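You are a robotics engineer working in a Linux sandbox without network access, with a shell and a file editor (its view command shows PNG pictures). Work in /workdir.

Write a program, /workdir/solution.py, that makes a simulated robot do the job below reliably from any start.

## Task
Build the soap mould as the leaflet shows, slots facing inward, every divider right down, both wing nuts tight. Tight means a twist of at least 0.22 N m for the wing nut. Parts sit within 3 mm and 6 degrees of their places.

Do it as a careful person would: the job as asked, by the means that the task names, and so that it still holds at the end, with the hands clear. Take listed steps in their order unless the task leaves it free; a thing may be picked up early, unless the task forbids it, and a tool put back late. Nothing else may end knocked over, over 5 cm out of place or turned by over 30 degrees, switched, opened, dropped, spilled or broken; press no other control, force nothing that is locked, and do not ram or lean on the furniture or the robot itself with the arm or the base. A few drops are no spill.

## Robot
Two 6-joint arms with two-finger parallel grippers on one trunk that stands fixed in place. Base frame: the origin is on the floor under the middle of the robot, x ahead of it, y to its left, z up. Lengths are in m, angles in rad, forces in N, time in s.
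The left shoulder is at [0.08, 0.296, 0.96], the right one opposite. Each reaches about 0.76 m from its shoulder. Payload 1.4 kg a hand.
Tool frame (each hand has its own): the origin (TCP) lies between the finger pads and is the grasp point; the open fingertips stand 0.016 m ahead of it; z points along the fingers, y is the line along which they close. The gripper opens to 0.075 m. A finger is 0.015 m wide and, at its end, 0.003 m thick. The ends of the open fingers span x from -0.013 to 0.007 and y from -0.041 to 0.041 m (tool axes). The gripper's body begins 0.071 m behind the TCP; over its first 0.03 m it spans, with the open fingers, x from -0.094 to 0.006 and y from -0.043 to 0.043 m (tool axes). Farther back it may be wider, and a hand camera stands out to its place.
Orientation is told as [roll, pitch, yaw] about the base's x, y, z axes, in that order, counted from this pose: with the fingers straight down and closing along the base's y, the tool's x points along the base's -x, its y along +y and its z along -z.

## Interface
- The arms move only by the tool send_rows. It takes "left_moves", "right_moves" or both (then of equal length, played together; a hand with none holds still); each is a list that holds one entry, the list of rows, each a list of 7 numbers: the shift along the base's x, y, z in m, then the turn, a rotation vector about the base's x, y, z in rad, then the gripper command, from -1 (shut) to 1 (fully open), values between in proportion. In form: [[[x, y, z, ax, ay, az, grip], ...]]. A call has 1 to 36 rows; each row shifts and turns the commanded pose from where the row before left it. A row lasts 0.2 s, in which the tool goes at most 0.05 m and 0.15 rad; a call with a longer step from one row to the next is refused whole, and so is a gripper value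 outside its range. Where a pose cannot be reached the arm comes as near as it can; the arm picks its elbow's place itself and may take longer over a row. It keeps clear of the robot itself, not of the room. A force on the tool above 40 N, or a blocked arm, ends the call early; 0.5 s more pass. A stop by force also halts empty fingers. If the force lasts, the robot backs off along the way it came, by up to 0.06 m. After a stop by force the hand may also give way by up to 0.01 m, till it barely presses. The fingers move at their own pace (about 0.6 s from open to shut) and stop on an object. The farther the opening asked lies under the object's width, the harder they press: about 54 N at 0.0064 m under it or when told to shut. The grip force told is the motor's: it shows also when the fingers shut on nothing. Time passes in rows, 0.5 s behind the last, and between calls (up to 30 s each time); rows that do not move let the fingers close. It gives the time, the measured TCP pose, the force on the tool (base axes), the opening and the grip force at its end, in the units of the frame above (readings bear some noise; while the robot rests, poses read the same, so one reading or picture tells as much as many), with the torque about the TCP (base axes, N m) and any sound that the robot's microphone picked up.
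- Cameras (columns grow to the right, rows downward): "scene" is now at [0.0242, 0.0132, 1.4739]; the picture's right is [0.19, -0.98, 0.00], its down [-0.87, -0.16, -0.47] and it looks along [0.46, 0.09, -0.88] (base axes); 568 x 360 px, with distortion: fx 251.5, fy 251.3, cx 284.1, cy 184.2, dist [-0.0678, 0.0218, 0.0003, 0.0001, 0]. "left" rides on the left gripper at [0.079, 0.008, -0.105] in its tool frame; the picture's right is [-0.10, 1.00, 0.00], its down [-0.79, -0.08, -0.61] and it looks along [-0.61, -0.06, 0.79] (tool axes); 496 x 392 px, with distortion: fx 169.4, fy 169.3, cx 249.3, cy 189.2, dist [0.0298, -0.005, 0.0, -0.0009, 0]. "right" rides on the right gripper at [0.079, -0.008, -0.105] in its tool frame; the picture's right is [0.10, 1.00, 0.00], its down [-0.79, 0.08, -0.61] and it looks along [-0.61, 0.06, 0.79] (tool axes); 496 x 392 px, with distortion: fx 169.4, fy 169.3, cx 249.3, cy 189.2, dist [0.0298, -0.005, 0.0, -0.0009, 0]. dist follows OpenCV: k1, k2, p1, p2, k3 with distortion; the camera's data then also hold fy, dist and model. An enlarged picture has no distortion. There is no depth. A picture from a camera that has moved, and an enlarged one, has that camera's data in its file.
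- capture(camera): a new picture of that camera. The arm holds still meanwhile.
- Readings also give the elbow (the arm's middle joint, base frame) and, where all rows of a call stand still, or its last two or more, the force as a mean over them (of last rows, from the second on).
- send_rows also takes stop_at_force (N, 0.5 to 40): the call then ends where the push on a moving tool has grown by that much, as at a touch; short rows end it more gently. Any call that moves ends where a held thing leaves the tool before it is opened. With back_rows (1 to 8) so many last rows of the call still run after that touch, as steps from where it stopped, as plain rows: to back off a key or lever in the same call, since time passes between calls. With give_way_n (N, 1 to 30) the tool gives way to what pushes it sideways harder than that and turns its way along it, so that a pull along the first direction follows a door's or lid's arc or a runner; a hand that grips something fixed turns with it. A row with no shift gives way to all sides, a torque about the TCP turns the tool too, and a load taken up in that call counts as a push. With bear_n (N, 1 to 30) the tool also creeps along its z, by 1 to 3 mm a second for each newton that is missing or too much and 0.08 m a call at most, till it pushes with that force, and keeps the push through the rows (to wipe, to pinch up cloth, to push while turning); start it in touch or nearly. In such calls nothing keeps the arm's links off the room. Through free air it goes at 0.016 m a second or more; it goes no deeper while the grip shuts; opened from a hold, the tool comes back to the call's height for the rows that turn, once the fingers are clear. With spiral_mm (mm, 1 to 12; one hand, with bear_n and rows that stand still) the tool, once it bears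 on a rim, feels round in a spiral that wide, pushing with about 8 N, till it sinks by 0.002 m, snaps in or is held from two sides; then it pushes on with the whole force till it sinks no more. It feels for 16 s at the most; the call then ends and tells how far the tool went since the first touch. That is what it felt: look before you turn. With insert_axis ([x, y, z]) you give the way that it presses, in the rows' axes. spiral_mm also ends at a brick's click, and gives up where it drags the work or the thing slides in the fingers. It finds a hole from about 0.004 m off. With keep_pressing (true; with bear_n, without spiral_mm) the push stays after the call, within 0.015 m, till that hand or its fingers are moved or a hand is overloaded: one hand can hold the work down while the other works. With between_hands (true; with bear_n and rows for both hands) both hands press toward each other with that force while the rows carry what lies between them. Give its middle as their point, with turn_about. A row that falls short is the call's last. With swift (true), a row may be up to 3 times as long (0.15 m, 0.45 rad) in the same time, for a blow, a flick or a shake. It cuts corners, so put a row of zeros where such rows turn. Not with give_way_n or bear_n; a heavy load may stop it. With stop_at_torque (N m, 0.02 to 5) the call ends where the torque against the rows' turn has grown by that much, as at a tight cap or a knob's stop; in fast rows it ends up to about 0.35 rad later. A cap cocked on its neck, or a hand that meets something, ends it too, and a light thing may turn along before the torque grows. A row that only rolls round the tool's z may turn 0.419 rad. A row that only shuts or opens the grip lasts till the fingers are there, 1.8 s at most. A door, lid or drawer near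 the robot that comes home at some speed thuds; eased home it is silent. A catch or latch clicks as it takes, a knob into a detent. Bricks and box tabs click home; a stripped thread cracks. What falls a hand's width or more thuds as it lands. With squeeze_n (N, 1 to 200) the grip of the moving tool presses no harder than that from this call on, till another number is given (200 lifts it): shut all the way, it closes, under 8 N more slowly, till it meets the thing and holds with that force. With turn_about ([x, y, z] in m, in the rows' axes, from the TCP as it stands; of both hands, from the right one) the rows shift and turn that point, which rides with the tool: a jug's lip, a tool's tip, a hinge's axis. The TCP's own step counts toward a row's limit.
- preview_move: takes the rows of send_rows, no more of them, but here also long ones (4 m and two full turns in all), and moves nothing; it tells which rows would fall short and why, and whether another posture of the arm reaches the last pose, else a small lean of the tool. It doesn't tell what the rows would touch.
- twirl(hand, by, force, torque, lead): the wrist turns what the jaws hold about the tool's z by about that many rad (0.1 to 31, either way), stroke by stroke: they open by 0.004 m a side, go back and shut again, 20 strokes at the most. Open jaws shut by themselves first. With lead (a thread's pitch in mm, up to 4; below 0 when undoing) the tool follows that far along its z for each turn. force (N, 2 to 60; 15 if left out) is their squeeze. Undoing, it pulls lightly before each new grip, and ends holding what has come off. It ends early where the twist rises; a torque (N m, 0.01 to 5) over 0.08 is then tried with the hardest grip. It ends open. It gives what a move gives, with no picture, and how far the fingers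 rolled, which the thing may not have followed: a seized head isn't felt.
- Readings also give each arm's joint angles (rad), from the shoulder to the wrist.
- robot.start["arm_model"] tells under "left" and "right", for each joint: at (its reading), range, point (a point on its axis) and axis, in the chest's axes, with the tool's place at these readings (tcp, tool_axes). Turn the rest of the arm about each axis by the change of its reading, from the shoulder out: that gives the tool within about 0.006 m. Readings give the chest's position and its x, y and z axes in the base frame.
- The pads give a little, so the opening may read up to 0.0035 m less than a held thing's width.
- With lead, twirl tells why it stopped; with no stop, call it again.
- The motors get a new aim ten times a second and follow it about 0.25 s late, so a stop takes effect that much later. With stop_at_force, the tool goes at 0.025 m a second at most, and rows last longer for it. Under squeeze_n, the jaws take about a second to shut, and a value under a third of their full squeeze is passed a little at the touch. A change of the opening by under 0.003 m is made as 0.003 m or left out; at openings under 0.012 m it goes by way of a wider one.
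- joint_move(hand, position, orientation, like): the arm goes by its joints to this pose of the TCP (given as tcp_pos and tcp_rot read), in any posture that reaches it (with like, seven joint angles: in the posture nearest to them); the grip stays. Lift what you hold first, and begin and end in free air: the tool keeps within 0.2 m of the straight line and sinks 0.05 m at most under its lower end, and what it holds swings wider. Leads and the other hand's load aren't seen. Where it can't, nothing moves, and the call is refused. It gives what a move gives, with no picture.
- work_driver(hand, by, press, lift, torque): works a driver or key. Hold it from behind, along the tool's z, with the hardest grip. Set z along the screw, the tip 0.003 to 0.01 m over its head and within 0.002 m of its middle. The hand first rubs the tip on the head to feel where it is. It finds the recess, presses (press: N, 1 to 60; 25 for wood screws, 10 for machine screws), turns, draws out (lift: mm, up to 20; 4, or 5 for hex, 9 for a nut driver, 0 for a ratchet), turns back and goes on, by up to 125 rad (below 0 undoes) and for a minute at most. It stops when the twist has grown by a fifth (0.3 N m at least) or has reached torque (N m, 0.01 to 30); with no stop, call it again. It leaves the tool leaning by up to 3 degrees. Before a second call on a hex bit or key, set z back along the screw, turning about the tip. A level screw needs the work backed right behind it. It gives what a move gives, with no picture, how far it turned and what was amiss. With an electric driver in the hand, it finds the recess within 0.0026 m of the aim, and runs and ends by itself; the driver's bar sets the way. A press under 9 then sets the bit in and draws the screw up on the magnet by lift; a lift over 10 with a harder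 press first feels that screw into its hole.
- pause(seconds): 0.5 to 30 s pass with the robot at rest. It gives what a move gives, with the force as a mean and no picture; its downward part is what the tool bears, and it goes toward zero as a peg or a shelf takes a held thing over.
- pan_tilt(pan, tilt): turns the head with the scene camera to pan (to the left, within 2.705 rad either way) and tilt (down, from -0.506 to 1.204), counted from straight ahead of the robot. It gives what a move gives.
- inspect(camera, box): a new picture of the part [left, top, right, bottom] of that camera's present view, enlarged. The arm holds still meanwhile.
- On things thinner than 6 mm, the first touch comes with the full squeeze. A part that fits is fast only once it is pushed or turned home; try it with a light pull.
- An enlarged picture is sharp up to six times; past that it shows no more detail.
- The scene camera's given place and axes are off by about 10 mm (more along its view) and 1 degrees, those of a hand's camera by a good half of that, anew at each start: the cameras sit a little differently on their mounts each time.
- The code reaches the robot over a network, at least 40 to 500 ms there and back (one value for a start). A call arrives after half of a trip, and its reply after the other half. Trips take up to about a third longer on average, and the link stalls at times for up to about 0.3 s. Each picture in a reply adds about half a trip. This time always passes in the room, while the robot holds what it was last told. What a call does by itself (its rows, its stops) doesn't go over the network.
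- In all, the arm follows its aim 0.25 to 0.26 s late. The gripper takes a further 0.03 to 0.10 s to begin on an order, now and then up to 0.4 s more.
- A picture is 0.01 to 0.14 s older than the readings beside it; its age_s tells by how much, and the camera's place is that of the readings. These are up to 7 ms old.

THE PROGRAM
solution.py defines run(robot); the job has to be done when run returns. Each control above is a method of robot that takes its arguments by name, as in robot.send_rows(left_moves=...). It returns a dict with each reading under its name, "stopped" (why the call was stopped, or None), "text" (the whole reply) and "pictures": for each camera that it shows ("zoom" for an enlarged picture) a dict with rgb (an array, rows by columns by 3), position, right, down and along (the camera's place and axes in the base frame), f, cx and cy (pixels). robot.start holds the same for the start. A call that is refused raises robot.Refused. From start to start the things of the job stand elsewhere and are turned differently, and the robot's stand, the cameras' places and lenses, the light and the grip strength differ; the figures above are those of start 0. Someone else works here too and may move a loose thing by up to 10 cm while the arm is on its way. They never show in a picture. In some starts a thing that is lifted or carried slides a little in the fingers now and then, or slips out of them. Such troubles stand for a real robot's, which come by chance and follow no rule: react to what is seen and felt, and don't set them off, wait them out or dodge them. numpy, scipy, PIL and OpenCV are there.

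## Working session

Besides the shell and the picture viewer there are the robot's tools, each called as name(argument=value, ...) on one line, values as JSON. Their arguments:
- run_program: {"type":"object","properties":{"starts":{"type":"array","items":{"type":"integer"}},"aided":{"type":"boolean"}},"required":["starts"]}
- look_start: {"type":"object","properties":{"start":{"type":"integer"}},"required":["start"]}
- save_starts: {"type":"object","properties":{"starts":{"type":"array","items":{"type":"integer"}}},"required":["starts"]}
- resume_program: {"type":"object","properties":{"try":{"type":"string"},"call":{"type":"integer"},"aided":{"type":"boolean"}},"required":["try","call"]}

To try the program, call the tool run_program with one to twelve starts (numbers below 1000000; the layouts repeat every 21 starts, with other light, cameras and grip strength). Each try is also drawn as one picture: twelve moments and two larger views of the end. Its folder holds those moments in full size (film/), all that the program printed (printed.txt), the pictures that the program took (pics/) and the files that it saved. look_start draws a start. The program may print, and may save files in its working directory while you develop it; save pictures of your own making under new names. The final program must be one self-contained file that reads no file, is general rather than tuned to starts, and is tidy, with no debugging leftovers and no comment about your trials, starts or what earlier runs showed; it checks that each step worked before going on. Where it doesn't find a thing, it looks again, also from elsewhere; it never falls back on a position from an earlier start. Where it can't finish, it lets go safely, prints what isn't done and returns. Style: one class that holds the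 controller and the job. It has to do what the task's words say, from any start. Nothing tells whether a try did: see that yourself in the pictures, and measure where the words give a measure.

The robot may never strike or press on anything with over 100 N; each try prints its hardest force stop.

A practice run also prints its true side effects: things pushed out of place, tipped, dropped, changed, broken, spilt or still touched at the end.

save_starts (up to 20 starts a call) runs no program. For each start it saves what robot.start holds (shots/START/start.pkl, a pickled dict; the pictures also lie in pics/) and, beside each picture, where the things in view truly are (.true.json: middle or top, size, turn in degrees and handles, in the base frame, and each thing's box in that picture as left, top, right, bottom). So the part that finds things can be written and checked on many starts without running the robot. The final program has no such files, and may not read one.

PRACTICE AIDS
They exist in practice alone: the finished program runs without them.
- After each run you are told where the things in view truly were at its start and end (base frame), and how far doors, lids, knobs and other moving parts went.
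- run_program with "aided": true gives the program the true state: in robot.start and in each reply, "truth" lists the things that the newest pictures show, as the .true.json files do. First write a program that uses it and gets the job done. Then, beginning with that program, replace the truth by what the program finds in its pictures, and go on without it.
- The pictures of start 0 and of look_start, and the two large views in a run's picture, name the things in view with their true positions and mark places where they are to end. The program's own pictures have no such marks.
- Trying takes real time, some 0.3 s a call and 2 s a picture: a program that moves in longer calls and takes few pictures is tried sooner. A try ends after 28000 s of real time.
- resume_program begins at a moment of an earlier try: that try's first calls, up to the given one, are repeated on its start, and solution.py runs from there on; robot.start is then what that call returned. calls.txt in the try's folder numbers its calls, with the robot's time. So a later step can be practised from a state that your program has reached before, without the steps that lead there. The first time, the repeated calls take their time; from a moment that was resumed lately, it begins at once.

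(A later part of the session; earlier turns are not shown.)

```bash
cd /workdir && wc -l src/*.py
```

```text
  182 src/a_geom.py
   81 src/b_arm.py
  207 src/c_vision.py
  114 src/d_parts.py
  180 src/d_plan.py
  289 src/e_core.py
  139 src/f_find.py
   82 src/g_plan.py
  324 src/h_hand.py
  122 src/i_nut.py
   56 src/j_job.py
    4 src/z_run.py
 1780 total
```

```bash
cd /workdir && cat src/a_geom.py src/b_arm.py src/d_parts.py
```

```text
"""Builds the guest soap mould with two arms, guided by the hand cameras."""
from contextlib import suppress
from functools import lru_cache
from itertools import product
from types import SimpleNamespace as Record

import cv2
import numpy as np
from numpy.linalg import inv, norm
from scipy.optimize import least_squares
from scipy.spatial import ConvexHull
from scipy.spatial.distance import cdist
from scipy.spatial.transform import Rotation

MM = 1e-3
DEG = np.pi / 180
TABLE = 0.74
TABLE_GREEN = np.array([98.0, 115.0, 90.0])
UP = np.array([0.0, 0.0, 1.0])
FINGERS_DOWN = np.diag([-1.0, 1.0, -1.0])
GREEN, GREY, WHITE, LIGHT, DARK, GOLD, PURPLE, PALE = (1 << bit for bit in range(8))
ALSO_LOOKS = {GOLD: LIGHT | WHITE, WHITE: PALE, LIGHT: PALE}


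# ------------------------------------------------------------------ poses

def turn(vector):
    """Rotation matrix of a rotation vector, or of each of many."""
    vector = np.asarray(vector, float)
    return cv2.Rodrigues(vector)[0] if vector.ndim == 1 else Rotation.from_rotvec(vector).as_matrix()


def turn_of(matrix):
    """Rotation vector of a rotation matrix or a pose."""
    return Rotation.from_matrix(matrix[..., :3, :3]).as_rotvec()


def unit(v):
    return v / np.maximum(norm(v, axis=-1, keepdims=True), 1e-12)


def pose(place=(0, 0, 0), axes=np.eye(3)):
    result = np.zeros(max(np.shape(place)[:-1], axes.shape[:-2]) + (4, 4))
    result[..., :3, :3], result[..., :3, 3], result[..., 3, 3] = axes, place, 1
    return result


def level(x, y, z, yaw=0.0):
    """Upright pose."""
    return pose((x, y, z), turn(UP * yaw))


def yaw_of(frame):
    return np.arctan2(frame[1, 0], frame[0, 0])


def wrap(angle, period=2 * np.pi):
    return (angle + period / 2) % period - period / 2


def apply(frame, points):
    return np.asarray(points) @ frame[:3, :3].T + frame[:3, 3]


def moved(frame, shift=(0, 0, 0), spin=(0, 0, 0)):
    """The pose shifted, and turned about its own origin, in the outer axes."""
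    return pose(frame[:3, 3] + shift, turn(spin) @ frame[:3, :3])


def raised(frames, height):
    return pose(UP * height) @ frames


def about(point, spin, shift=(0, 0, 0)):
    """The motion that turns about a point and then shifts."""
    return pose(np.add(point, shift), turn(spin)) @ pose(np.negative(point))


def gap(start, end):
    """Shift and turn that lead from one pose to another, in the outer axes."""
    spin = turn_of(end[..., :3, :3] @ start[..., :3, :3].swapaxes(-1, -2))
    return np.concatenate([end[..., :3, 3] - start[..., :3, 3], spin], -1)


# ------------------------------------------------------------------ shapes

def box(x0, x1, y0, y1, z0, z1):
    return np.array([[x, y, z] for x in (x0, x1) for y in (y0, y1) for z in (z0, z1)], float)


def upright_plate(outline, half):
    return np.array([[x, y, z] for x, z in outline for y in (-half, half)], float)


def rod(x, radius, z0, z1, sides=16):
    angles = np.arange(sides) * 2 * np.pi / sides
    radius *= (1 + 1 / np.cos(np.pi / sides)) / 2
    return np.array([[x + radius * np.cos(a), radius * np.sin(a), z] for a in angles for z in (z0, z1)])


def hull_planes(corners):
    planes = ConvexHull(corners).equations
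    return planes[np.sort(np.unique(planes.round(6) + 0.0, axis=0, return_index=True)[1])]


def depth_in(planes, points):
    """How deep each point lies in a union of convex solids; negative outside."""
    heights = points @ planes[..., :3].reshape(-1, 3).T + planes[..., 3].ravel()
    return -heights.reshape(len(points), *planes.shape[:2]).max(2).min(1)


def make_shape(name, colour, solids, rings=(), metal=(), step=3.0):
    """A union of convex solids (corners in mm) with points sampled along its edges.

    rings are rims of holes as (z, radius, side); metal names the solids of no set colour.
    """
    faces = [hull_planes(corners) for corners in solids]
    most = max(map(len, faces))
    planes = np.array([np.vstack([f] + [f[:1]] * (most - len(f))) for f in faces])
    rows = []
    for index, (corners, face) in enumerate(zip(solids, faces)):
        touches = np.abs(corners @ face[:, :3].T + face[:, 3]) < 1e-3
        for a, b in zip(*np.tril_indices(len(face), -1)):
            ends = np.flatnonzero(touches[:, a] & touches[:, b])
            if len(ends) > 1:
                first, run = corners[ends[0]], corners[ends[-1]] - corners[ends[0]]
                count = max(1, round(norm(run) / step))
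                rows += [np.r_[first + t * run, unit(run), face[a, :3], face[b, :3], index, ends[0], ends[-1], t]
                         for t in (np.arange(count) + 0.5) / count]
    rows = np.array(rows)
    at, along, one, two, source = np.split(rows, [3, 6, 9, 12], 1)
    corner = (one * two).sum(1)
    filled = [depth_in(planes, at + 0.05 * way) > 0 for way in (one + two, one - two, two - one)]
    filled[1:] = [np.where(np.abs(corner) > 0.05, filled[0], f) for f in filled[1:]]
    convex = ~(filled[0] | filled[1] | filled[2])
    keep = convex | (filled[0] & (filled[1] != filled[2]))
    out = unit(np.where(convex[:, None], one + two, np.where(filled[1][:, None], two - one, one - two)))
    table = np.c_[at * MM, along, one, two, out, convex, corner > 0.8, np.isin(source[:, 0], metal)][keep]
    for z, radius, side in rings:
        for a in np.arange(16) * np.pi / 8:
            spoke = np.array([np.cos(a), np.sin(a), 0])
            row = np.r_[(radius * spoke + z * UP) * MM, np.cross(UP, spoke), np.tile(side * UP, 3), 0, 0, 0]
            table = np.vstack([table, row])
    planes[..., 3] *= MM
    corners = np.vstack(solids) * MM
    return Record(name=name, colour=colour, planes=planes, solids=[s * MM for s in solids], source=source[keep],
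                  corners=corners, low=corners.min(0), high=corners.max(0), middle=(corners.min(0) + corners.max(0)) / 2,
                  at=table[:, 0:3], along=table[:, 3:6], one=table[:, 6:9], two=table[:, 9:12], out=table[:, 12:15],
                  convex=table[:, 15] > 0, round=table[:, 16] > 0, metal=table[:, 17] > 0)


def crossed(shape, points, eye):
    """Which of the lines from the points to the eye pass through the shape (all in its frame)."""
    result = np.zeros(len(points), bool)
    run = eye - points
    run[np.abs(run) < 1e-12] = 1e-12
    a, b = (shape.low - points) / run, (shape.high - points) / run
    near = np.flatnonzero(np.minimum(a, b).max(1).clip(0) < np.maximum(a, b).min(1).clip(None, 1))
    if len(near):
        normals = shape.planes[..., :3].reshape(-1, 3).T
        size = (len(near), *shape.planes.shape[:2])
        height = (points[near] @ normals).reshape(size) + shape.planes[..., 3]
        slope = (run[near] @ normals).reshape(size)
        slope[np.abs(slope) < 1e-12] = 1e-12
        cut = -height / slope
        enter, leave = np.where(slope < 0, cut, 0).max(2), np.where(slope > 0, cut, 1).min(2)
        result[near] = (enter.clip(0) < leave.clip(None, 1)).any(1)
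    return result


def clearance(one, one_pose, two, two_pose, beyond=0.03):
    """About how far two shapes are apart, up to a bound; negative where they overlap."""
    result = beyond
    apart = norm(apply(one_pose, one.middle) - apply(two_pose, two.middle))
    if apart > beyond + norm(one.high - one.middle) + norm(two.high - two.middle):
        return result
    for solid, frame, other, place in ((one, one_pose, two, two_pose), (two, two_pose, one, one_pose)):
        points = apply(inv(frame) @ place, other.at)
        points = points[((points > solid.low - result) & (points < solid.high + result)).all(1)]
        if len(points):
            result = min(result, -depth_in(solid.planes, points).max())
    return result


# ------------------------------------------------------------------ arms

JOINT_AXES = np.eye(3)[[2, 1, 1, 1, 2, 0]]
STRAIGHT = np.array([0, 0, np.pi / 2, 0, np.pi / 2, 0])
REAL_JOINTS = [0, 1, 3, 4, 5, 6]
HAND_LINE = np.array([(-0.044, 0, -0.08, 1), (0, 0, 0, 1), (0.08, 0, -0.105, 1)])
ELBOW_ROOM = 0.165
INWARD = 64 * DEG


def make_chain(model, chest):
    """An arm's links in the posture with a level forearm, from which all joint angles are counted here."""
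    now, ranges, points, axes = (np.array(model[key], float)[REAL_JOINTS] for key in ("at", "range", "point", "axis"))
    points, axes, carry = points + chest, unit(axes), np.eye(4)
    for k in range(6):
        points[k], axes[k] = apply(carry, points[k]), carry[:3, :3] @ axes[k]
        carry = pose(points[k], turn(axes[k] * (STRAIGHT[k] - now[k]))) @ pose(-points[k]) @ carry
    sign = np.sign((axes * JOINT_AXES).sum(1))
    points[:, 1], points[4:, 0], points[4:, 2] = points[0, 1], points[4, 0], points[3, 2]
    tcp = apply(carry, np.array(model["tcp"]) + chest)
    tool = pose((tcp[0], points[0, 1], tcp[2]), (carry[:3, :3] @ np.array(model["tool_axes"]).T).round())
    limits = np.sort((ranges - STRAIGHT[:, None]) * sign[:, None], 1)
    limits[0] = limits[0].clip(*np.sort(np.sign(points[0, 1]) * np.array([-INWARD, np.pi])))
    return Record(points=points, tool=tool, limits=limits)


def forward(chain, angles):
    """The tool's pose for one or many postures."""
    result = chain.tool
    for k in range(5, -1, -1):
        spin = turn(np.multiply.outer(angles[..., k], JOINT_AXES[k]))
        result = pose(chain.points[k] - spin @ chain.points[k], spin) @ result
    return result


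def inverse(chain, tools):
    """Joint angles for one or many tool poses, and how far they stay from the arm's limits and the trunk (rad)."""
    root, shoulder, elbow, wrist, centre = chain.points[:5]
    axes = tools[..., :3, :3] @ chain.tool[:3, :3].T
    reach = tools[..., :3, 3] - axes @ (chain.tool[:3, 3] - centre)
    x, y = reach[..., 0] - root[0], reach[..., 1] - root[1]
    swing = np.arctan2(y, x)
    cos, sin = np.cos(swing)[..., None], np.sin(swing)[..., None]
    ahead, aside = cos * axes[..., 0, :] + sin * axes[..., 1, :], cos * axes[..., 1, :] - sin * axes[..., 0, :]
    pitch = np.arctan2(-axes[..., 2, 0], ahead[..., 0])
    pitch = np.where(pitch < -np.pi / 2, pitch + 2 * np.pi, pitch)
    bend, roll = np.arcsin(aside[..., 0].clip(-1, 1)), np.arctan2(-aside[..., 2], aside[..., 1])
    upper, lower = (complex(*link[[0, 2]]) for link in (elbow - shoulder, wrist - elbow))
    span = (np.hypot(x, y) + root[0] - shoulder[0] + 1j * (reach[..., 2] - shoulder[2])
            - (centre[0] - wrist[0]) * np.exp(-1j * pitch))
    fold = (np.abs(span) ** 2 - abs(upper) ** 2 - abs(lower) ** 2) / (2 * abs(upper) * abs(lower))
    third = np.arccos(fold.clip(-1, 1)) + np.angle(lower / upper)
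    second = np.angle((upper + lower * np.exp(-1j * third)) / span)
    angles = np.stack([swing, second, third, pitch - second - third, bend, roll], -1)
    room = np.minimum(angles - chain.limits[:, 0], chain.limits[:, 1] - angles).min(-1)
    x, y, z = np.moveaxis(tools[..., :3, :] @ HAND_LINE.T, -2, 0)
    shelf = np.hypot((x - 0.15).clip(0), (z - 0.87).clip(0))
    foot = norm([x - root[0], np.abs(y) - abs(root[1]), (z - shoulder[2]).clip(0)], axis=0) - 0.05
    return angles, np.min([room, 3 * (0.99 - np.abs(fold)), 20 * (np.minimum(shelf, foot).min(-1) - 0.069)], 0)


def skeleton(chain, angles):
    """Points along an arm's middle line, from the elbow to the fingers and on to the camera."""
    joints = [apply(forward(chain, angles * (np.arange(6) < k)) @ inv(chain.tool), chain.points[k]) for k in (2, 3, 4)]
    ends = np.vstack([joints, HAND_LINE @ forward(chain, angles)[:3].T])
    return np.linspace(ends[:-1], ends[1:], 6).reshape(-1, 3)


def spaced(chain, postures, shift, spin):
    """Postures along a path through the given ones, at most a shift and a spin apart, closer at its ends."""
    fine = np.vstack([postures[:1]] + [np.linspace(a, b, 2 + int(np.abs(b - a).max() / 0.03))[1:]
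                                       for a, b in zip(postures, postures[1:])])
    tools = forward(chain, fine)
    steps = gap(tools[:-1], tools[1:])
    clock = np.r_[0, np.maximum(norm(steps[:, :3], axis=1) / shift, norm(steps[:, 3:], axis=1) / spin).cumsum()]
    pace = np.ones(int(np.ceil(clock[-1])) + 1)
    pace[[0, -1]] = 0.5
    ticks = pace.cumsum() * clock[-1] / pace.sum()
    return np.array([np.interp(ticks, clock, column) for column in fine.T]).T


# ------------------------------------------------------------------ the hand and the parts (sizes in mm)

BOTH = (1, -1)


@lru_cache(None)
def jaws(opening):
    """The two fingers, in the tool's frame."""
    cuts = ((16, -4.7, 2.8, 0, 2), (-1, -22.6, 5.6, 0.8, 2.8), (-15, -31, 8.8, 0.8, 2.8), (-28, -39.6, 14.6, 0.8, 2.8),
            (-46, -95, 20, 0.8, 16), (-68, -95, 24, 0.8, 20))
    solids = [np.array([[x, way * (opening / 2 + y), z] for z, far, thick, inner, thin in pair
                        for x, y in ((7, inner), (7, thick), (far, inner), (far, thin))])
              for way in BOTH for pair in zip(cuts, cuts[1:])]
    return make_shape("jaws", GREY, solids, step=2.0)


WRIST = make_shape("wrist", GREY, [box(-94, 6, -52, 52, -101, -68), rod(-44, 36, -240, -101, 8),
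                          box(60, 100, -28, 28, -126, -84), box(6, 80, -14, 14, -130, -100)], step=8.0)

BASE = make_shape("base", DARK, [rod(110 * way, 3.85, 22, 88) for way in BOTH] +
                  [box(-135, 135, -75, 75, 4, 14), box(-135, 135, -46.3, 46.3, 14, 22)] +
                  [box(-135, 135, 59.7 * way, 75 * way, 14, 22) for way in BOTH] +
                  [box(122.7 * end, 135 * end, 46.3 * way, 59.7 * way, 14, 22) for end in BOTH for way in BOTH],
                  metal=(0, 1))
SIDE = make_shape("long side", LIGHT, [box(-122, 122, -6, 2, 0, 48), box(-122, 122, 2, 6, 0, 8)] +
                  [box(a * way, b * way, 2, 6, 8, 48) for a, b in ((2.7, 41.8), (47.2, 86.3), (97.7, 122)) for way in BOTH])
END = make_shape("short end", LIGHT, [box(-50, 50, -5, 1, 0, 40)] + [box(2.7 * way, 50 * way, 1, 5, 0, 40) for way in BOTH], step=2.0)
SPINE = make_shape("long divider", WHITE, [box(-90, 90, -2, 2, 0, 17.5)] +
                   [box(a * way, b * way, -2, 2, 17.5, 36) for a, b in ((2.7, 41.8), (47.2, 90)) for way in BOTH])
CROSS = make_shape("cross divider", PURPLE, [box(-50, 50, -2, 2, 18.5, 36), upright_plate(((-16, 36), (-14, 54), (14, 54), (16, 36)), 2)] +
                   [box(2.7 * way, 50 * way, -2, 2, 0, 18.5) for way in BOTH], step=2.0)
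BAR = make_shape("clamp bar", DARK, [box(-68, 68, -9, 9, 6, 16)] + [box(60 * way, 68 * way, -9, 9, 0, 6) for way in BOTH],
                 rings=[(16, 4.6, 1), (6, 4.6, -1)], step=2.0)
WING = np.array([(6.2, 2.2), (11.7, 3.7), (18.65, 12.5), (18.1, 18.3), (13.9, 19.3), (6.2, 10.6)])
NUT = make_shape("wing nut", GOLD, [np.vstack([rod(0, 7.5, 0, 9.3), rod(0, 6.75, 10.2, 10.2)[::2]])] +
                 [upright_plate(WING * (way, 1), 1.55) for way in BOTH], rings=[(10.2, 4.3, 1), (0, 4.3, -1)], step=1.2)
BLOCK = make_shape("divider block", LIGHT, [box(-35, 35, -61, 61, 0, 6)] +
                   [box(-35, 35, max(y - 14.3, -61), min(y + 14.3, 61), 6, 14) for y in (-68, -34, 0, 34, 68)])
LEAFLET = make_shape("leaflet", WHITE, [np.array([[x, y, z] for x in (-210, 210) for y, z in ((-97, 0), (97, 0), (0, 270), (50, 270))])],
                     step=10.0)
FLOOR = make_shape("floor", DARK, [box(-1000, 0, -1500, 1500, -2, -1)], step=500.0)


def look_alikes(shape, frames, yaws, slides=(0,)):
    """Poses of a shape, each turned about its middle by some yaws and slid along its length."""
    return [about(apply(frame, shape.middle), UP * yaw, slide * frame[:3, 0]) @ frame
            for frame, yaw, slide in product(frames, yaws, slides)]


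def resting(shape, quarter):
    """The pose of a shape that lies on the origin, rolled by so many quarter turns about its length."""
    frame = pose(axes=turn([quarter * np.pi / 2, 0, 0]))
    return moved(frame, (*-apply(frame, shape.middle)[:2], -apply(frame, shape.corners)[:, 2].min()))


for kind, quarters in ((BLOCK, [0]), (SIDE, [0, 1, 3]), (END, [0, 1, 3]), (SPINE, [1, 0]), (CROSS, [1, 0]),
                       (BAR, [0, 1, 2]), (NUT, [1, 0, 1.3])):
    kind.rests = [resting(kind, quarter) for quarter in quarters]
    kind.yaws = np.radians({GOLD: [0, 180, *range(30, 180, 30), *range(210, 360, 30)], LIGHT: [0, 180]}.get(kind.colour, [0]))
    kind.slides = np.array([0] if kind in (BLOCK, NUT) else [0, -12, 12, -24, 24, -36, 36]) * MM
BASE.rests, BASE.yaws, BASE.slides = [np.eye(4)], np.zeros(1), np.zeros(1)
LOOSE = (SIDE, END, SPINE, CROSS, BAR, NUT)
RACK = [(SPINE, level(0, 0.051, 0.006))] + [(CROSS, level(0, y, 0.006)) for y in (0.017, -0.017, -0.051)]

FIXED = np.full(6, 1e-5)
PLAY = np.array([0.7 * MM, 0.4 * MM, 0.4 * MM, 0.7 * DEG, 0.2 * DEG, 0.2 * DEG])
ON_THREAD = np.array([0.3 * MM, 0.3 * MM, 0.4 * MM, 0.3 * DEG, 0.3 * DEG, 8 * DEG])
ROCKING = np.array([0.01 * MM, 0.5 * MM, 0.01 * MM, 4 * DEG, 0.01 * DEG, 2 * DEG])
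IN_HAND = np.array([1.5 * MM, 0.6 * MM, 0.3 * MM, 0.6 * DEG, 0.2 * DEG, 0.6 * DEG])
SLIPPED = np.array([4 * MM, 1 * MM, 4 * MM, 1.5 * DEG, 3 * DEG, 1.5 * DEG])
SINKING = np.array([1.5 * MM, 0.6 * MM, 4 * MM, 0.7 * DEG, 2 * DEG, 0.3 * DEG])


def pinches(width, places, tilts, facing=np.eye(3), pad=(1, 16), spare=24, sink=0, squeeze=200):
    """Grasps across a width, with the pad's point (tool x, z) at each of the places (x, y, z, cost) on a part.

    A positive tilt leans the hand toward its camera. The jaws first open wider by spare, and are set down
    deeper by sink, so that they feel the table.
    """
    return [Record(tool=pose(np.multiply(place, MM), facing @ turn(UP * flip) @ turn([0, -tilt * DEG, 0]) @ FINGERS_DOWN)
                   @ pose((-pad[0] * MM, 0, -pad[1] * MM)),
                   width=width * MM, opening=(width + spare) * MM, cost=cost, sink=sink * MM, squeeze=squeeze)
            for *place, cost in places for flip in (0, np.pi) for tilt in tilts]


def both_ways(z, costs):
    return [(x, 0, z, cost) for offset, cost in costs.items() for x in {offset, -offset}]


TILTS = (-30, -20, -10, 0, 10, 20, 30, 38, 45)
SIDE.grasps = pinches(12, both_ways(30, {0: 0, 25: 0, 55: 0.1, 72: 0.5}), TILTS)
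END.grasps = pinches(10, both_ways(25, {0: 0, 20: 0.1, 28: 0.2, 38: 0.8}), TILTS)
SPINE.grasps = pinches(4, both_ways(21, {22: 0, 65: 0.5}), TILTS, spare=20)
CROSS.grasps = pinches(4, both_ways(40, {0: 0}), TILTS, spare=20)
BAR.grasps = pinches(18, both_ways(10, {0: 0, 22: 0.1, 45: 0.8}), TILTS)
NUT.grasps = pinches(37, [(0, 0, 14, 0)], range(-130, 131, 5), turn(UP * np.pi / 2), pad=(1, 13), spare=16, sink=4, squeeze=20)
TURNING = pinches(15, [(0, 0, 5.5, 0)], [0], pad=(1, 13), spare=20, sink=4)
NUT.grasps += TURNING
BASE.grasps = [grasp for yaw in range(0, 180, 15)
               for grasp in pinches(8, both_ways(44, {110: 0}), TILTS[2:], turn(UP * yaw * DEG), pad=(0, 5), spare=30)]
for kind in (SIDE, END, SPINE, CROSS, BAR):
    for grasp in kind.grasps:  # the camera should see the end of the part that lies under it
        x, _, z = apply(inv(grasp.tool), kind.corners).T
        grasp.cost += min(3, 100 * max(0, (x - 0.15 * z).max() - 0.075))

SIDE.seats = [level(0, -0.053, 0.014), level(0, 0.053, 0.014, np.pi)]
END.seats = [level(0.092 * way, 0, 0.022, way * np.pi / 2) for way in BOTH]
SPINE.seats = [level(0, 0, 0.022)]
CROSS.seats = [level(x, 0, 0.022, np.pi / 2) for x in (0.0445, 0, -0.0445)]
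BAR.seats = [level(0.11 * way, 0, 0.056, np.pi / 2) for way in BOTH]
NUT.seats = [level(0.11 * way, 0, 0.072) for way in BOTH]
SIDE.drop, END.drop, SPINE.drop, CROSS.drop, BAR.drop, NUT.drop = 0.008, 0.04, 0.04, 0.04, 0.026, 0.016
```

```bash
cd /workdir && cat src/e_core.py src/f_find.py
```

```text
# ------------------------------------------------------------------ the job

SHIVER = np.array([0.5, 1.1, -0.8, 0.7, -0.65, -0.7]) * DEG
FOLDED = np.array([0, -0.2, 0.3, 1.35, 0, 0])
STRETCHED = np.array([0, 0.45, -0.45, 1.35, 0, 0])
CARRY = np.array([0, 0.1, 0.05, 1.35, 0, 0])
WIDE_OPEN = 0.075
RELEASE = 0.01
FEELING = (0, 2 * MM, 0, 3 * MM, 3 * MM, 4 * MM, 0, 5 * MM, 5 * MM)
NUT_OPEN = 0.052
TIGHT = 0.22
STARTED = 11.5 * MM
BY_THE_WINGS = 5.0
SETBACKS = 12
STROKE = np.linspace(np.pi / 2, -np.pi / 2, 13)
SLOPS = list(product((0, -10, 10, -20, 20, -35, 35, -50, 50), (0, -7, 7, -15, 15, -25, 25, -35, 35)))
ASIDE = 0.69


class Setback(Exception):
    """A step did not work out."""


class MouldBuilder:
    """Controls both arms and builds the mould."""

    def __init__(self, robot):
        self.robot = robot
        self.parts = []
        self.reserved = False
        self.arms = [self.make_arm(side) for side in ("left", "right")]
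        self.note(robot.start)

    # -------------------------------------------------------------- moving

    def make_arm(self, side):
        start = self.robot.start
        chain = make_chain(start["arm_model"][side], np.array(start["chest position"]))
        tool = self.read_pose(start, side)
        angles = inverse(chain, tool)[0]
        outward = np.sign(chain.points[0, 1]) * np.eye(6)[0]
        view = make_view(start["pictures"][side], TABLE_GREEN)
        return Record(side=side, outward=outward, chain=chain, angles=angles, aim=angles, sag=np.zeros(6),
                      offsets=np.zeros(6), fix=np.eye(4), opening=WIDE_OPEN, load=None, resting=False, astray=False,
                      mount=inv(tool) @ view.stated, lens=Record(f=view.f, centre=view.centre, size=view.size),
                      table=view.table)

    @staticmethod
    def read_pose(reply, side):
        axes = Rotation.from_euler("xyz", reply[side + "_tcp_rot"]).as_matrix() @ FINGERS_DOWN
        return pose(reply[side + "_tcp_pos"], axes)

    def note(self, reply):
        """Takes in the readings of a reply."""
        self.reply = reply
        for arm in self.arms:
            arm.angles = inverse(arm.chain, self.read_pose(reply, arm.side))[0]
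            arm.width = reply[arm.side + "_gripper_width"]
            arm.force, arm.torque = (np.array(reply[arm.side + key]) for key in ("_ft_force", "_torque"))

    @staticmethod
    def posture(arm):
        """The joint angles as they truly are."""
        return arm.angles + arm.offsets

    def tool(self, arm):
        return arm.fix @ forward(arm.chain, self.posture(arm))

    @staticmethod
    def solve(arm, tools):
        return inverse(arm.chain, inv(arm.fix) @ tools)

    def send(self, arm, aims, **options):
        """Sends one row for each commanded posture. Returns why the robot stopped early, if it did."""
        for first in range(0, len(aims), 36):
            batch = np.vstack([arm.aim, aims[first:first + 36]])
            tools = forward(arm.chain, batch)
            rows = np.c_[gap(tools[:-1], tools[1:]), np.full(len(batch) - 1, 2 * arm.opening / WIDE_OPEN - 1)]
            self.note(self.robot.send_rows(**{arm.side + "_moves": [rows.tolist()]}, **options))
            arm.resting = False
            stopped = self.reply["stopped"] or ("out of reach" if "out of reach" in self.reply["text"] else None)
            arm.aim, arm.astray = arm.angles if stopped else batch[-1], arm.astray or stopped == "out of reach"
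            LAG(self, arm)
            if arm.load and arm.width < arm.grasped - 2 * MM:
                raise Setback(f"the {arm.load.shape.name} slipped out of the jaws")
            if stopped:
                return stopped
        return None

    def glide(self, arm, postures, pace=1.0, shiver=0.0, **options):
        """Moves through true postures. A shiver, which dies away at the end, keeps the joints from sticking."""
        pace = min(pace, 0.6) if shiver else pace
        path = spaced(arm.chain, np.vstack([arm.aim + arm.offsets - arm.sag, postures]), 0.04 * pace, 0.12 * pace)
        if shiver:
            path = np.vstack([path, [path[-1]] * 4])
            left = np.arange(len(path))[::-1]
            path += np.outer((-1) ** left * (left / 4).clip(0, 1), shiver * SHIVER)
        return self.send(arm, path - arm.offsets + arm.sag, **options)

    def slide(self, arm, *goals, **options):
        """Moves the tool along straight lines through the given poses."""
        tools = [arm.fix @ forward(arm.chain, arm.aim + arm.offsets - arm.sag)]
        for goal in goals:
            start, step = tools[-1], gap(tools[-1], goal)
            count = 1 + int(max(norm(step[:3]) / 0.015, norm(step[3:]) / 0.1))
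            tools += [moved(start, *np.split(step * (k + 1) / count, 2)) for k in range(count)]
        return self.glide(arm, self.solve(arm, np.array(tools[1:]))[0], **options)

    def settle(self, arm, goal, within=1.2 * MM, tries=3, pace=0.4):
        """Moves to a pose in free air and corrects until the tool is there; what a joint lacks is its sag."""
        for _ in range(tries):
            self.slide(arm, goal, pace=pace, shiver=1)
            miss = gap(self.tool(arm), goal)
            arm.sag = (arm.sag + 0.5 * (self.solve(arm, goal)[0] - self.posture(arm))).clip(-2 * DEG, 2 * DEG)
            if norm(miss[:3]) < within and norm(miss[3:]) < within / 0.15:
                break

    def grip(self, arm, opening, **options):
        arm.opening = opening
        self.send(arm, arm.aim[None], **options)

    def other(self, arm):
        return self.arms[arm is self.arms[0]]

    @staticmethod
    def hand(tool, opening, load=None):
        """The shapes and poses of a hand and its load."""
        return [(jaws(round(opening / MM)), tool), (WRIST, tool)] + ([(load.shape, tool @ load.held)] if load else [])

    def things(self, *left_out):
        """The shapes and poses of what stands on the table."""
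        loads = [arm.load for arm in self.arms if arm.load]
        return [(part.shape, part.pose) for part in self.parts if part not in loads and part not in left_out]

    @staticmethod
    def room(members, things, enough=0.03):
        """How far some shapes stay from others, from the table and from the walls, up to a bound."""
        least = enough
        for shape, frame in members:
            corners = apply(frame, shape.corners)
            height = corners[:, 2].min() - TABLE
            least = min(least, height + (0.012 if shape is not WRIST and height > -1 * MM else 0),
                        ASIDE - np.abs(corners[:, 1]).max())
            for thing in things:
                least = clearance(shape, frame, *thing, least) if least > 0 else least
        return least

    def travel(self, arm, goal, alone=True):
        """Moves to a posture, swinging as far up on the way as it takes to keep clear of everything."""
        other = self.other(arm)
        if alone:
            self.rest(other)
        things = self.things() + self.hand(self.tool(other), other.width, other.load)
        start, arm.fix, arm.sag = self.posture(arm), np.eye(4), np.zeros(6)

        bones = skeleton(other.chain, self.posture(other))

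        def room_at(posture):
            tool = forward(arm.chain, posture)
            return min(self.room(self.hand(tool, arm.opening, arm.load), things), inverse(arm.chain, tool)[1] + 0.025,
                       cdist(skeleton(arm.chain, posture), bones).min() - ELBOW_ROOM + 0.025)

        needed, ways = min(0.025, 0.8 * room_at(start), 0.8 * room_at(goal)), []
        for shares in sorted(product((0, 0.15, 0.4, 1), repeat=2), key=sum):
            vias = [end + share * (CARRY - end) * (0, 1, 1, 1, 1, 0) for end, share in zip((start, goal), shares)]
            path = spaced(arm.chain, np.array([start, *vias, goal]), 0.025, 0.15)
            ways.append((min(map(room_at, path)), [*vias, goal]))
            if ways[-1][0] >= needed:
                break
        if stopped := self.glide(arm, max(ways, key=lambda way: way[0])[1], pace=0.7 if arm.load else 1):
            raise Setback(f"the {arm.side} arm was stopped on its way ({stopped})")

    def rest(self, arm):
        if not arm.resting:
            self.travel(arm, FOLDED + 25 * DEG * arm.outward, alone=False)
            if arm.astray:  # after a row that fell short, only this tells the commanded pose again
                tool = forward(arm.chain, arm.aim)
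                orientation = Rotation.from_matrix(tool[:3, :3] @ FINGERS_DOWN).as_euler("xyz")
                self.note(self.robot.joint_move(hand=arm.side, position=tool[:3, 3].tolist(), orientation=orientation.tolist(),
                                                like=list(self.reply[arm.side + "_joint angles"])))
            arm.resting, arm.astray = True, False

    # -------------------------------------------------------------- looking

    def camera(self, arm):
        return self.tool(arm) @ arm.mount

    def picture(self, arm, points=None, rim=12):
        """A view through the hand's camera, enlarged to the given points (camera's frame) if there are any."""
        if points is None:
            picture = self.robot.capture(camera=arm.side)["pictures"][arm.side]
        else:
            size = arm.lens.size
            pixels = project(arm.lens, points).clip(0, size)
            half = size / 2 * ((np.ptp(pixels, axis=0) + 2 * rim) / size).max().clip(1 / 6, 1)
            middle = ((pixels.min(0) + pixels.max(0)) / 2).clip(half, size - half)
            corners = np.r_[middle - half, middle + half].round().astype(int).tolist()
            picture = self.robot.inspect(camera=arm.side, box=corners)["pictures"]["zoom"]
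        view = make_view(picture, arm.table)
        arm.table = 0.85 * arm.table + 0.15 * view.table
        return view

    def vantages(self, arm, point, distance, heading=0.0, slant=0.0):
        """Postures that have a point in the free part of the picture, the nearest to the wishes first.

        The heading is counted from the way in which the arm reaches for the point.
        """
        radial = np.arctan2(*(point - arm.chain.points[0])[1::-1])
        grid = np.meshgrid(np.arange(-9, 10) * 15 * DEG, np.arange(8) * 9 * DEG, (1, 1.25, 1.55, 1.9), (0, -0.5, 0.5))
        turns, slants, ranges, sways = (values.ravel() for values in grid)
        axes = turn(np.outer(radial + turns + sways, UP)) @ turn(np.outer(16 * DEG - slants, (0, 1, 0))) @ FINGERS_DOWN
        sight = np.c_[np.sin(slants) * np.cos(radial + turns), np.sin(slants) * np.sin(radial + turns), -np.cos(slants)]
        eyes = point - distance * ranges[:, None] * sight
        postures, room = self.solve(arm, pose(eyes - axes @ arm.mount[:3, 3], axes))
        order = np.argsort(np.abs(turns - heading) + np.abs(slants - slant) + 2 * np.log(ranges) + 2 * np.abs(sways))
        return np.vstack([postures[order[room[order] > 0.1]], FOLDED])

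    def survey(self):
        """Looks over the whole table with both hands. Returns each view with its arm and joint readings."""
        shots = []
        for arm in self.arms:
            self.rest(arm)
        for arm in self.arms:
            arm.opening = WIDE_OPEN
            for swing, posture in ((20, STRETCHED), (-15, STRETCHED), (-50, STRETCHED),
                                   (-60, FOLDED), (-20, FOLDED), (25, FOLDED)):
                self.glide(arm, posture + swing * DEG * arm.outward)
                shots.append(Record(arm=arm, angles=arm.angles, view=self.picture(arm)))
        return shots

    @staticmethod
    def camera_of(shot):
        return forward(shot.arm.chain, shot.angles + shot.arm.offsets) @ shot.arm.mount

    def sight_fingers(self, arm):
        """Measures where the camera sits on the hand. Returns that pose and the share of the fingers found."""
        fingers = Record(shape=jaws(round(arm.width / MM)), pose=inv(arm.mount), held=True,
                         slack=np.repeat([0.01, 0.007], 3))
        view = self.picture(arm, apply(fingers.pose, box(0, 0, -0.05, 0.05, -0.03, 0.03)))
        fit([view], np.eye(4), ROUGH, [fingers], reaches=(50, 35, 20, 12, 8, 6, 5))
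        return inv(fingers.pose), fingers.match

    def calibrate(self, shots):
        """Finds the joints' offsets and the cameras' mounts from several views of the fingers and of the base."""
        found = [(body.match * body.support, self.camera_of(shot) @ body.pose) for shot in shots
                 if (body := spot_base(shot.view, self.camera_of(shot)))]
        if not found:
            raise Setback("the base is not in sight")
        rough = max(found, key=lambda entry: entry[0])[1]
        sightings = []
        for arm in self.arms:
            mounts = []
            for aside, distance, slant in ((0, 0.36, 40), (50, 0.3, 0), (25, 0.36, 0), (0, 0.3, 0),
                                           (-25, 0.3, 40), (-50, 0.3, 0)):
                self.glide(arm, self.vantages(arm, rough[:3, 3], distance, aside * DEG, slant * DEG)[0], shiver=1)
                if sum(match > 0.85 for _, match in mounts) < 2:
                    mounts.append(self.sight_fingers(arm))
                view = self.picture(arm)
                body = spot_base(view, self.camera(arm))
                if body:
                    close = self.picture(arm, apply(body.pose, BASE.at))
                    fit([close], np.eye(4), ROUGH, [body], reaches=(24, 16, 10, 6, 4, 3, 2, 2))
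                if body and body.match > 0.8:
                    if np.dot((self.camera(arm) @ body.pose)[:3, 0], rough[:3, 0]) < 0:
                        body.pose = body.pose @ level(0, 0, 0, np.pi)
                    sightings.append(Record(arm=arm, angles=arm.angles, base=body.pose))
                shots.append(Record(arm=arm, angles=arm.angles, view=view))
            best = max(match for _, match in mounts)
            changes = [gap(arm.mount, mount) for mount, match in mounts if match > 0.8 * best]
            arm.mount = moved(arm.mount, *np.split(np.median(changes, 0), 2))
            self.rest(arm)
        mounts = [arm.mount for arm in self.arms]

        def misfit(values):
            for arm, mount, (offsets, change) in zip(self.arms, mounts, values[3:].reshape(2, 2, 6)):
                arm.offsets, arm.mount = offsets, pose(change[:3], turn(change[3:])) @ mount
            base = level(*values[:2], TABLE, values[2])
            gaps = [gap(self.camera_of(s), base @ inv(s.base)) / np.repeat([1.2 * MM, 0.2 * DEG], 3) for s in sightings]
            return np.r_[np.ravel(gaps), values[3:] / np.tile(np.repeat([2 * DEG, 0.6 * MM, 0.3 * DEG], (6, 3, 3)), 2)]

        result = least_squares(misfit, np.r_[rough[:2, 3], yaw_of(rough), np.zeros(24)], loss="soft_l1")
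        misfit(result.x)
        DEBUG('cal', len(sightings), result.x[:2] * 1e3, result.x[2] / DEG, result.fun[:-24].reshape(-1, 6).std(0),
              result.x[3:].reshape(2, 12) * np.repeat([57.3, 1e3, 57.3], (6, 3, 3)))
        for arm in self.arms:
            arm.chain.limits = arm.chain.limits + arm.offsets[:, None]
        return level(*result.x[:2], TABLE, result.x[2])

    def add_part(self, shape, frame=np.eye(4), on=None):
        """on is the part that carries this one; guesses are the poses it may have until it has been examined."""
        part = Record(number=len(self.parts), shape=shape, pose=frame, on=on, held=None, guesses=[], done=False)
        self.parts.append(part)
        return part

    def group(self, part):
        """The part that stands on the table under this one, or itself, followed by all that it carries."""
        root = part.on or part
        return [root] + [other for other in self.parts if other.on is root]

    def take_stock(self):
        """Calibrates the arms and finds everything on the table."""
        shots = self.survey()
        base = self.calibrate(shots)
        self.top, leaflet = map_table([(shot.view, self.camera_of(shot)) for shot in shots])
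        self.ground = self.top & footprint(box(0, 0.8, -ASIDE, ASIDE, 0, 0))
        self.ground &= ~footprint(apply(leaflet, box(-0.21, 0.21, -0.095, 0.4, 0, 0)))
        edge = self.top[:, CELLS[0] // 4:-CELLS[0] // 4].argmax(0) * CELL + CORNER[0]
        slope, middle = np.polyfit((np.arange(len(edge)) - len(edge) / 2) * CELL, edge, 1)
        self.floor = (FLOOR, level(middle, 0, TABLE, -slope))
        DEBUG('edge', middle, slope)
        known = [self.add_part(LEAFLET, leaflet), self.add_part(BASE, base)]
        self.base, self.block = known[1], self.add_part(BLOCK)
        for shape, frame in RACK:
            self.add_part(shape, frame, self.block)
        for shape in (SIDE, SIDE, BAR, BAR, END, END, NUT, NUT):
            self.add_part(shape)
        self.search_table(shots, known)

    def search_table(self, shots, known):
        """Finds all but the known parts in the shots, and looks again from other places for any that are missing."""
        wanted = [self.group(part) for part in self.parts if not part.on and part not in known]
        for x in (0.4, 0.62, None):
            views = [(shot.view, self.camera_of(shot)) for shot in shots]
            missing = locate(views, self.top, self.ground, known, wanted)
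            if not missing:
                return
            for arm, y in product(self.arms if x else [], (0.45, 0.25, 0.05)):
                point = np.array([x, y * arm.outward[0], TABLE])
                self.rest(self.other(arm))
                self.glide(arm, self.vantages(arm, point, 0.32)[0])
                shots.append(Record(arm=arm, angles=arm.angles, view=self.picture(arm)))
        raise Setback(f"a {missing[0][0].shape.name} is nowhere to be seen")

    @staticmethod
    def body(part):
        slack = PLAY if part.on else FIXED
        if part.shape is NUT:
            slack = ON_THREAD if part.on else FIXED if part.pose[2, 2] > 0.7 else ROCKING
        return Record(shape=part.shape, pose=part.pose, held=False, slack=slack)

    def match(self, arm, views, group, doubt, reaches):
        """Fits a group of parts, which may have shifted on the table, and the hand's load to some views."""
        camera, centre = self.camera(arm), apply(group[0].pose, group[0].shape.middle)
        shifts = np.c_[np.eye(6)[:, :2] * doubt[0], np.r_[np.cross(UP, camera[:3, 3] - centre), UP] * doubt[1]]
        bodies = [self.body(part) for part in group]
        if arm.load:
            bodies.append(Record(shape=arm.load.shape, pose=inv(arm.mount) @ arm.load.held, held=True, slack=IN_HAND))
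        near = [thing for thing in self.things(*(self.parts[part.number] for part in group))
                if norm(thing[1][:3, 3] - centre) < 0.25]
        covers = [(shape, inv(camera) @ frame) for shape, frame in near + [self.floor] + self.hand(self.tool(arm), arm.width)[:1]]
        result = fit(views, camera, STEADY + shifts @ shifts.T, bodies, covers, reaches)
        change = camera @ inv(result.camera)
        result.shift = about(centre, UP * turn_of(change), (apply(change, centre) - centre) * (1, 1, 0))
        result.fix, result.bodies = result.shift @ inv(change), bodies
        result.view, result.covers = views[-1], covers
        return result

    def accept(self, arm, group, result):
        """Takes a match for true: what is level in it goes to the parts, the rest corrects the arm."""
        for part, body in zip(group, result.bodies):
            part.pose = result.shift @ body.pose
        arm.fix = result.fix @ arm.fix
        if arm.load:
            arm.load.held = arm.mount @ result.bodies[-1].pose

    def look(self, arm, part, *spots, doubt=(4 * MM, 1.5 * DEG)):
        """Measures a part that is about where it was, with its group and the load. Says whether it was there.

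        Each of the spots, which are sets of points, gets an enlarged picture.
        """
        group, views = self.group(part), []
        for points in spots or [apply(part.pose, part.shape.at)]:
            points = apply(inv(self.camera(arm)), points)
            spread = doubt[0] / np.median(norm(points, axis=1))
            views.append(self.picture(arm, points, 6 + 2 * spread * arm.lens.f))
        result = self.match(arm, views, group, doubt, narrowing(2.5 * spread * views[-1].f))
        REPORT(self, arm, 'look', part, result)
        own = [body for body, member in zip(result.bodies, group) if part in (member, member.on)]
        if not (made_out(own) or made_out(result.bodies[:len(group)]) and own[0].support > 0.45 * own[0].edges):
            return None
        self.accept(arm, group, result)
        return result

    def go_and_see(self, part, distance, aside=0.0, slant=20 * DEG):
        """Brings the nearer hand's camera over a part. Returns that arm."""
        point = apply(part.pose, part.shape.middle)
        arm = min(self.arms, key=lambda each: norm(point - each.chain.points[0]))
        arm.fix, arm.opening = np.eye(4), WIDE_OPEN
        for posture in self.vantages(arm, point, distance, aside, slant):
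            if self.room(self.hand(forward(arm.chain, posture), WIDE_OPEN), self.things()) >= 0.03:
                self.travel(arm, posture)
                return arm
        raise Setback(f"there is no place to look at the {part.shape.name} from")

    def choose(self, arm, part, guesses, margin):
        """Takes a picture, and accepts the guess at a part's pose that fits it best when moved by up to a margin.

        Returns the two best poses, or none if the part is not there.
        """
        group = self.group(part)
        layout = [inv(part.pose) @ member.pose for member in group]
        points = np.vstack([apply(inv(self.camera(arm)) @ guess @ place, member.shape.at)
                            for guess in guesses for member, place in zip(group, layout)])
        spread = margin / np.median(norm(points, axis=1))
        view, results = self.picture(arm, points, 6 + spread * arm.lens.f), []
        for guess in guesses:
            trial = [Record(**vars(member) | dict(pose=guess @ place)) for member, place in zip(group, layout)]
            results.append(self.match(arm, [view], trial, (margin / 2, 8 * margin), narrowing(spread * view.f)))
        results.sort(key=lambda result: -sum(body.score for body in result.bodies))
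        DEBUG('  scores', np.array([sum(body.score for body in result.bodies) for result in results[:8]]).round())
        REPORT(self, arm, 'choose', part, results[0])
        if not made_out(results[0].bodies):
            return []
        self.accept(arm, group, results[0])
        return [result.shift @ result.bodies[0].pose for result in results[:2]]

    def examine(self, part):
        """Settles from close by how a part lies, out of its guesses and their look-alikes."""
        shape = part.shape
        for aside in (0, 45 * DEG, -45 * DEG):
            arm = self.go_and_see(part, 0.17 + 0.5 * shape.high[0], aside)
            best = self.choose(arm, part, look_alikes(shape, part.guesses or [part.pose], shape.yaws), 0.02)
            if best and self.choose(arm, part, look_alikes(shape, best, shape.yaws[:2], shape.slides), 0.007):
                part.guesses = []
                return
        raise Setback(f"the {shape.name} is not where it seemed to be")
```

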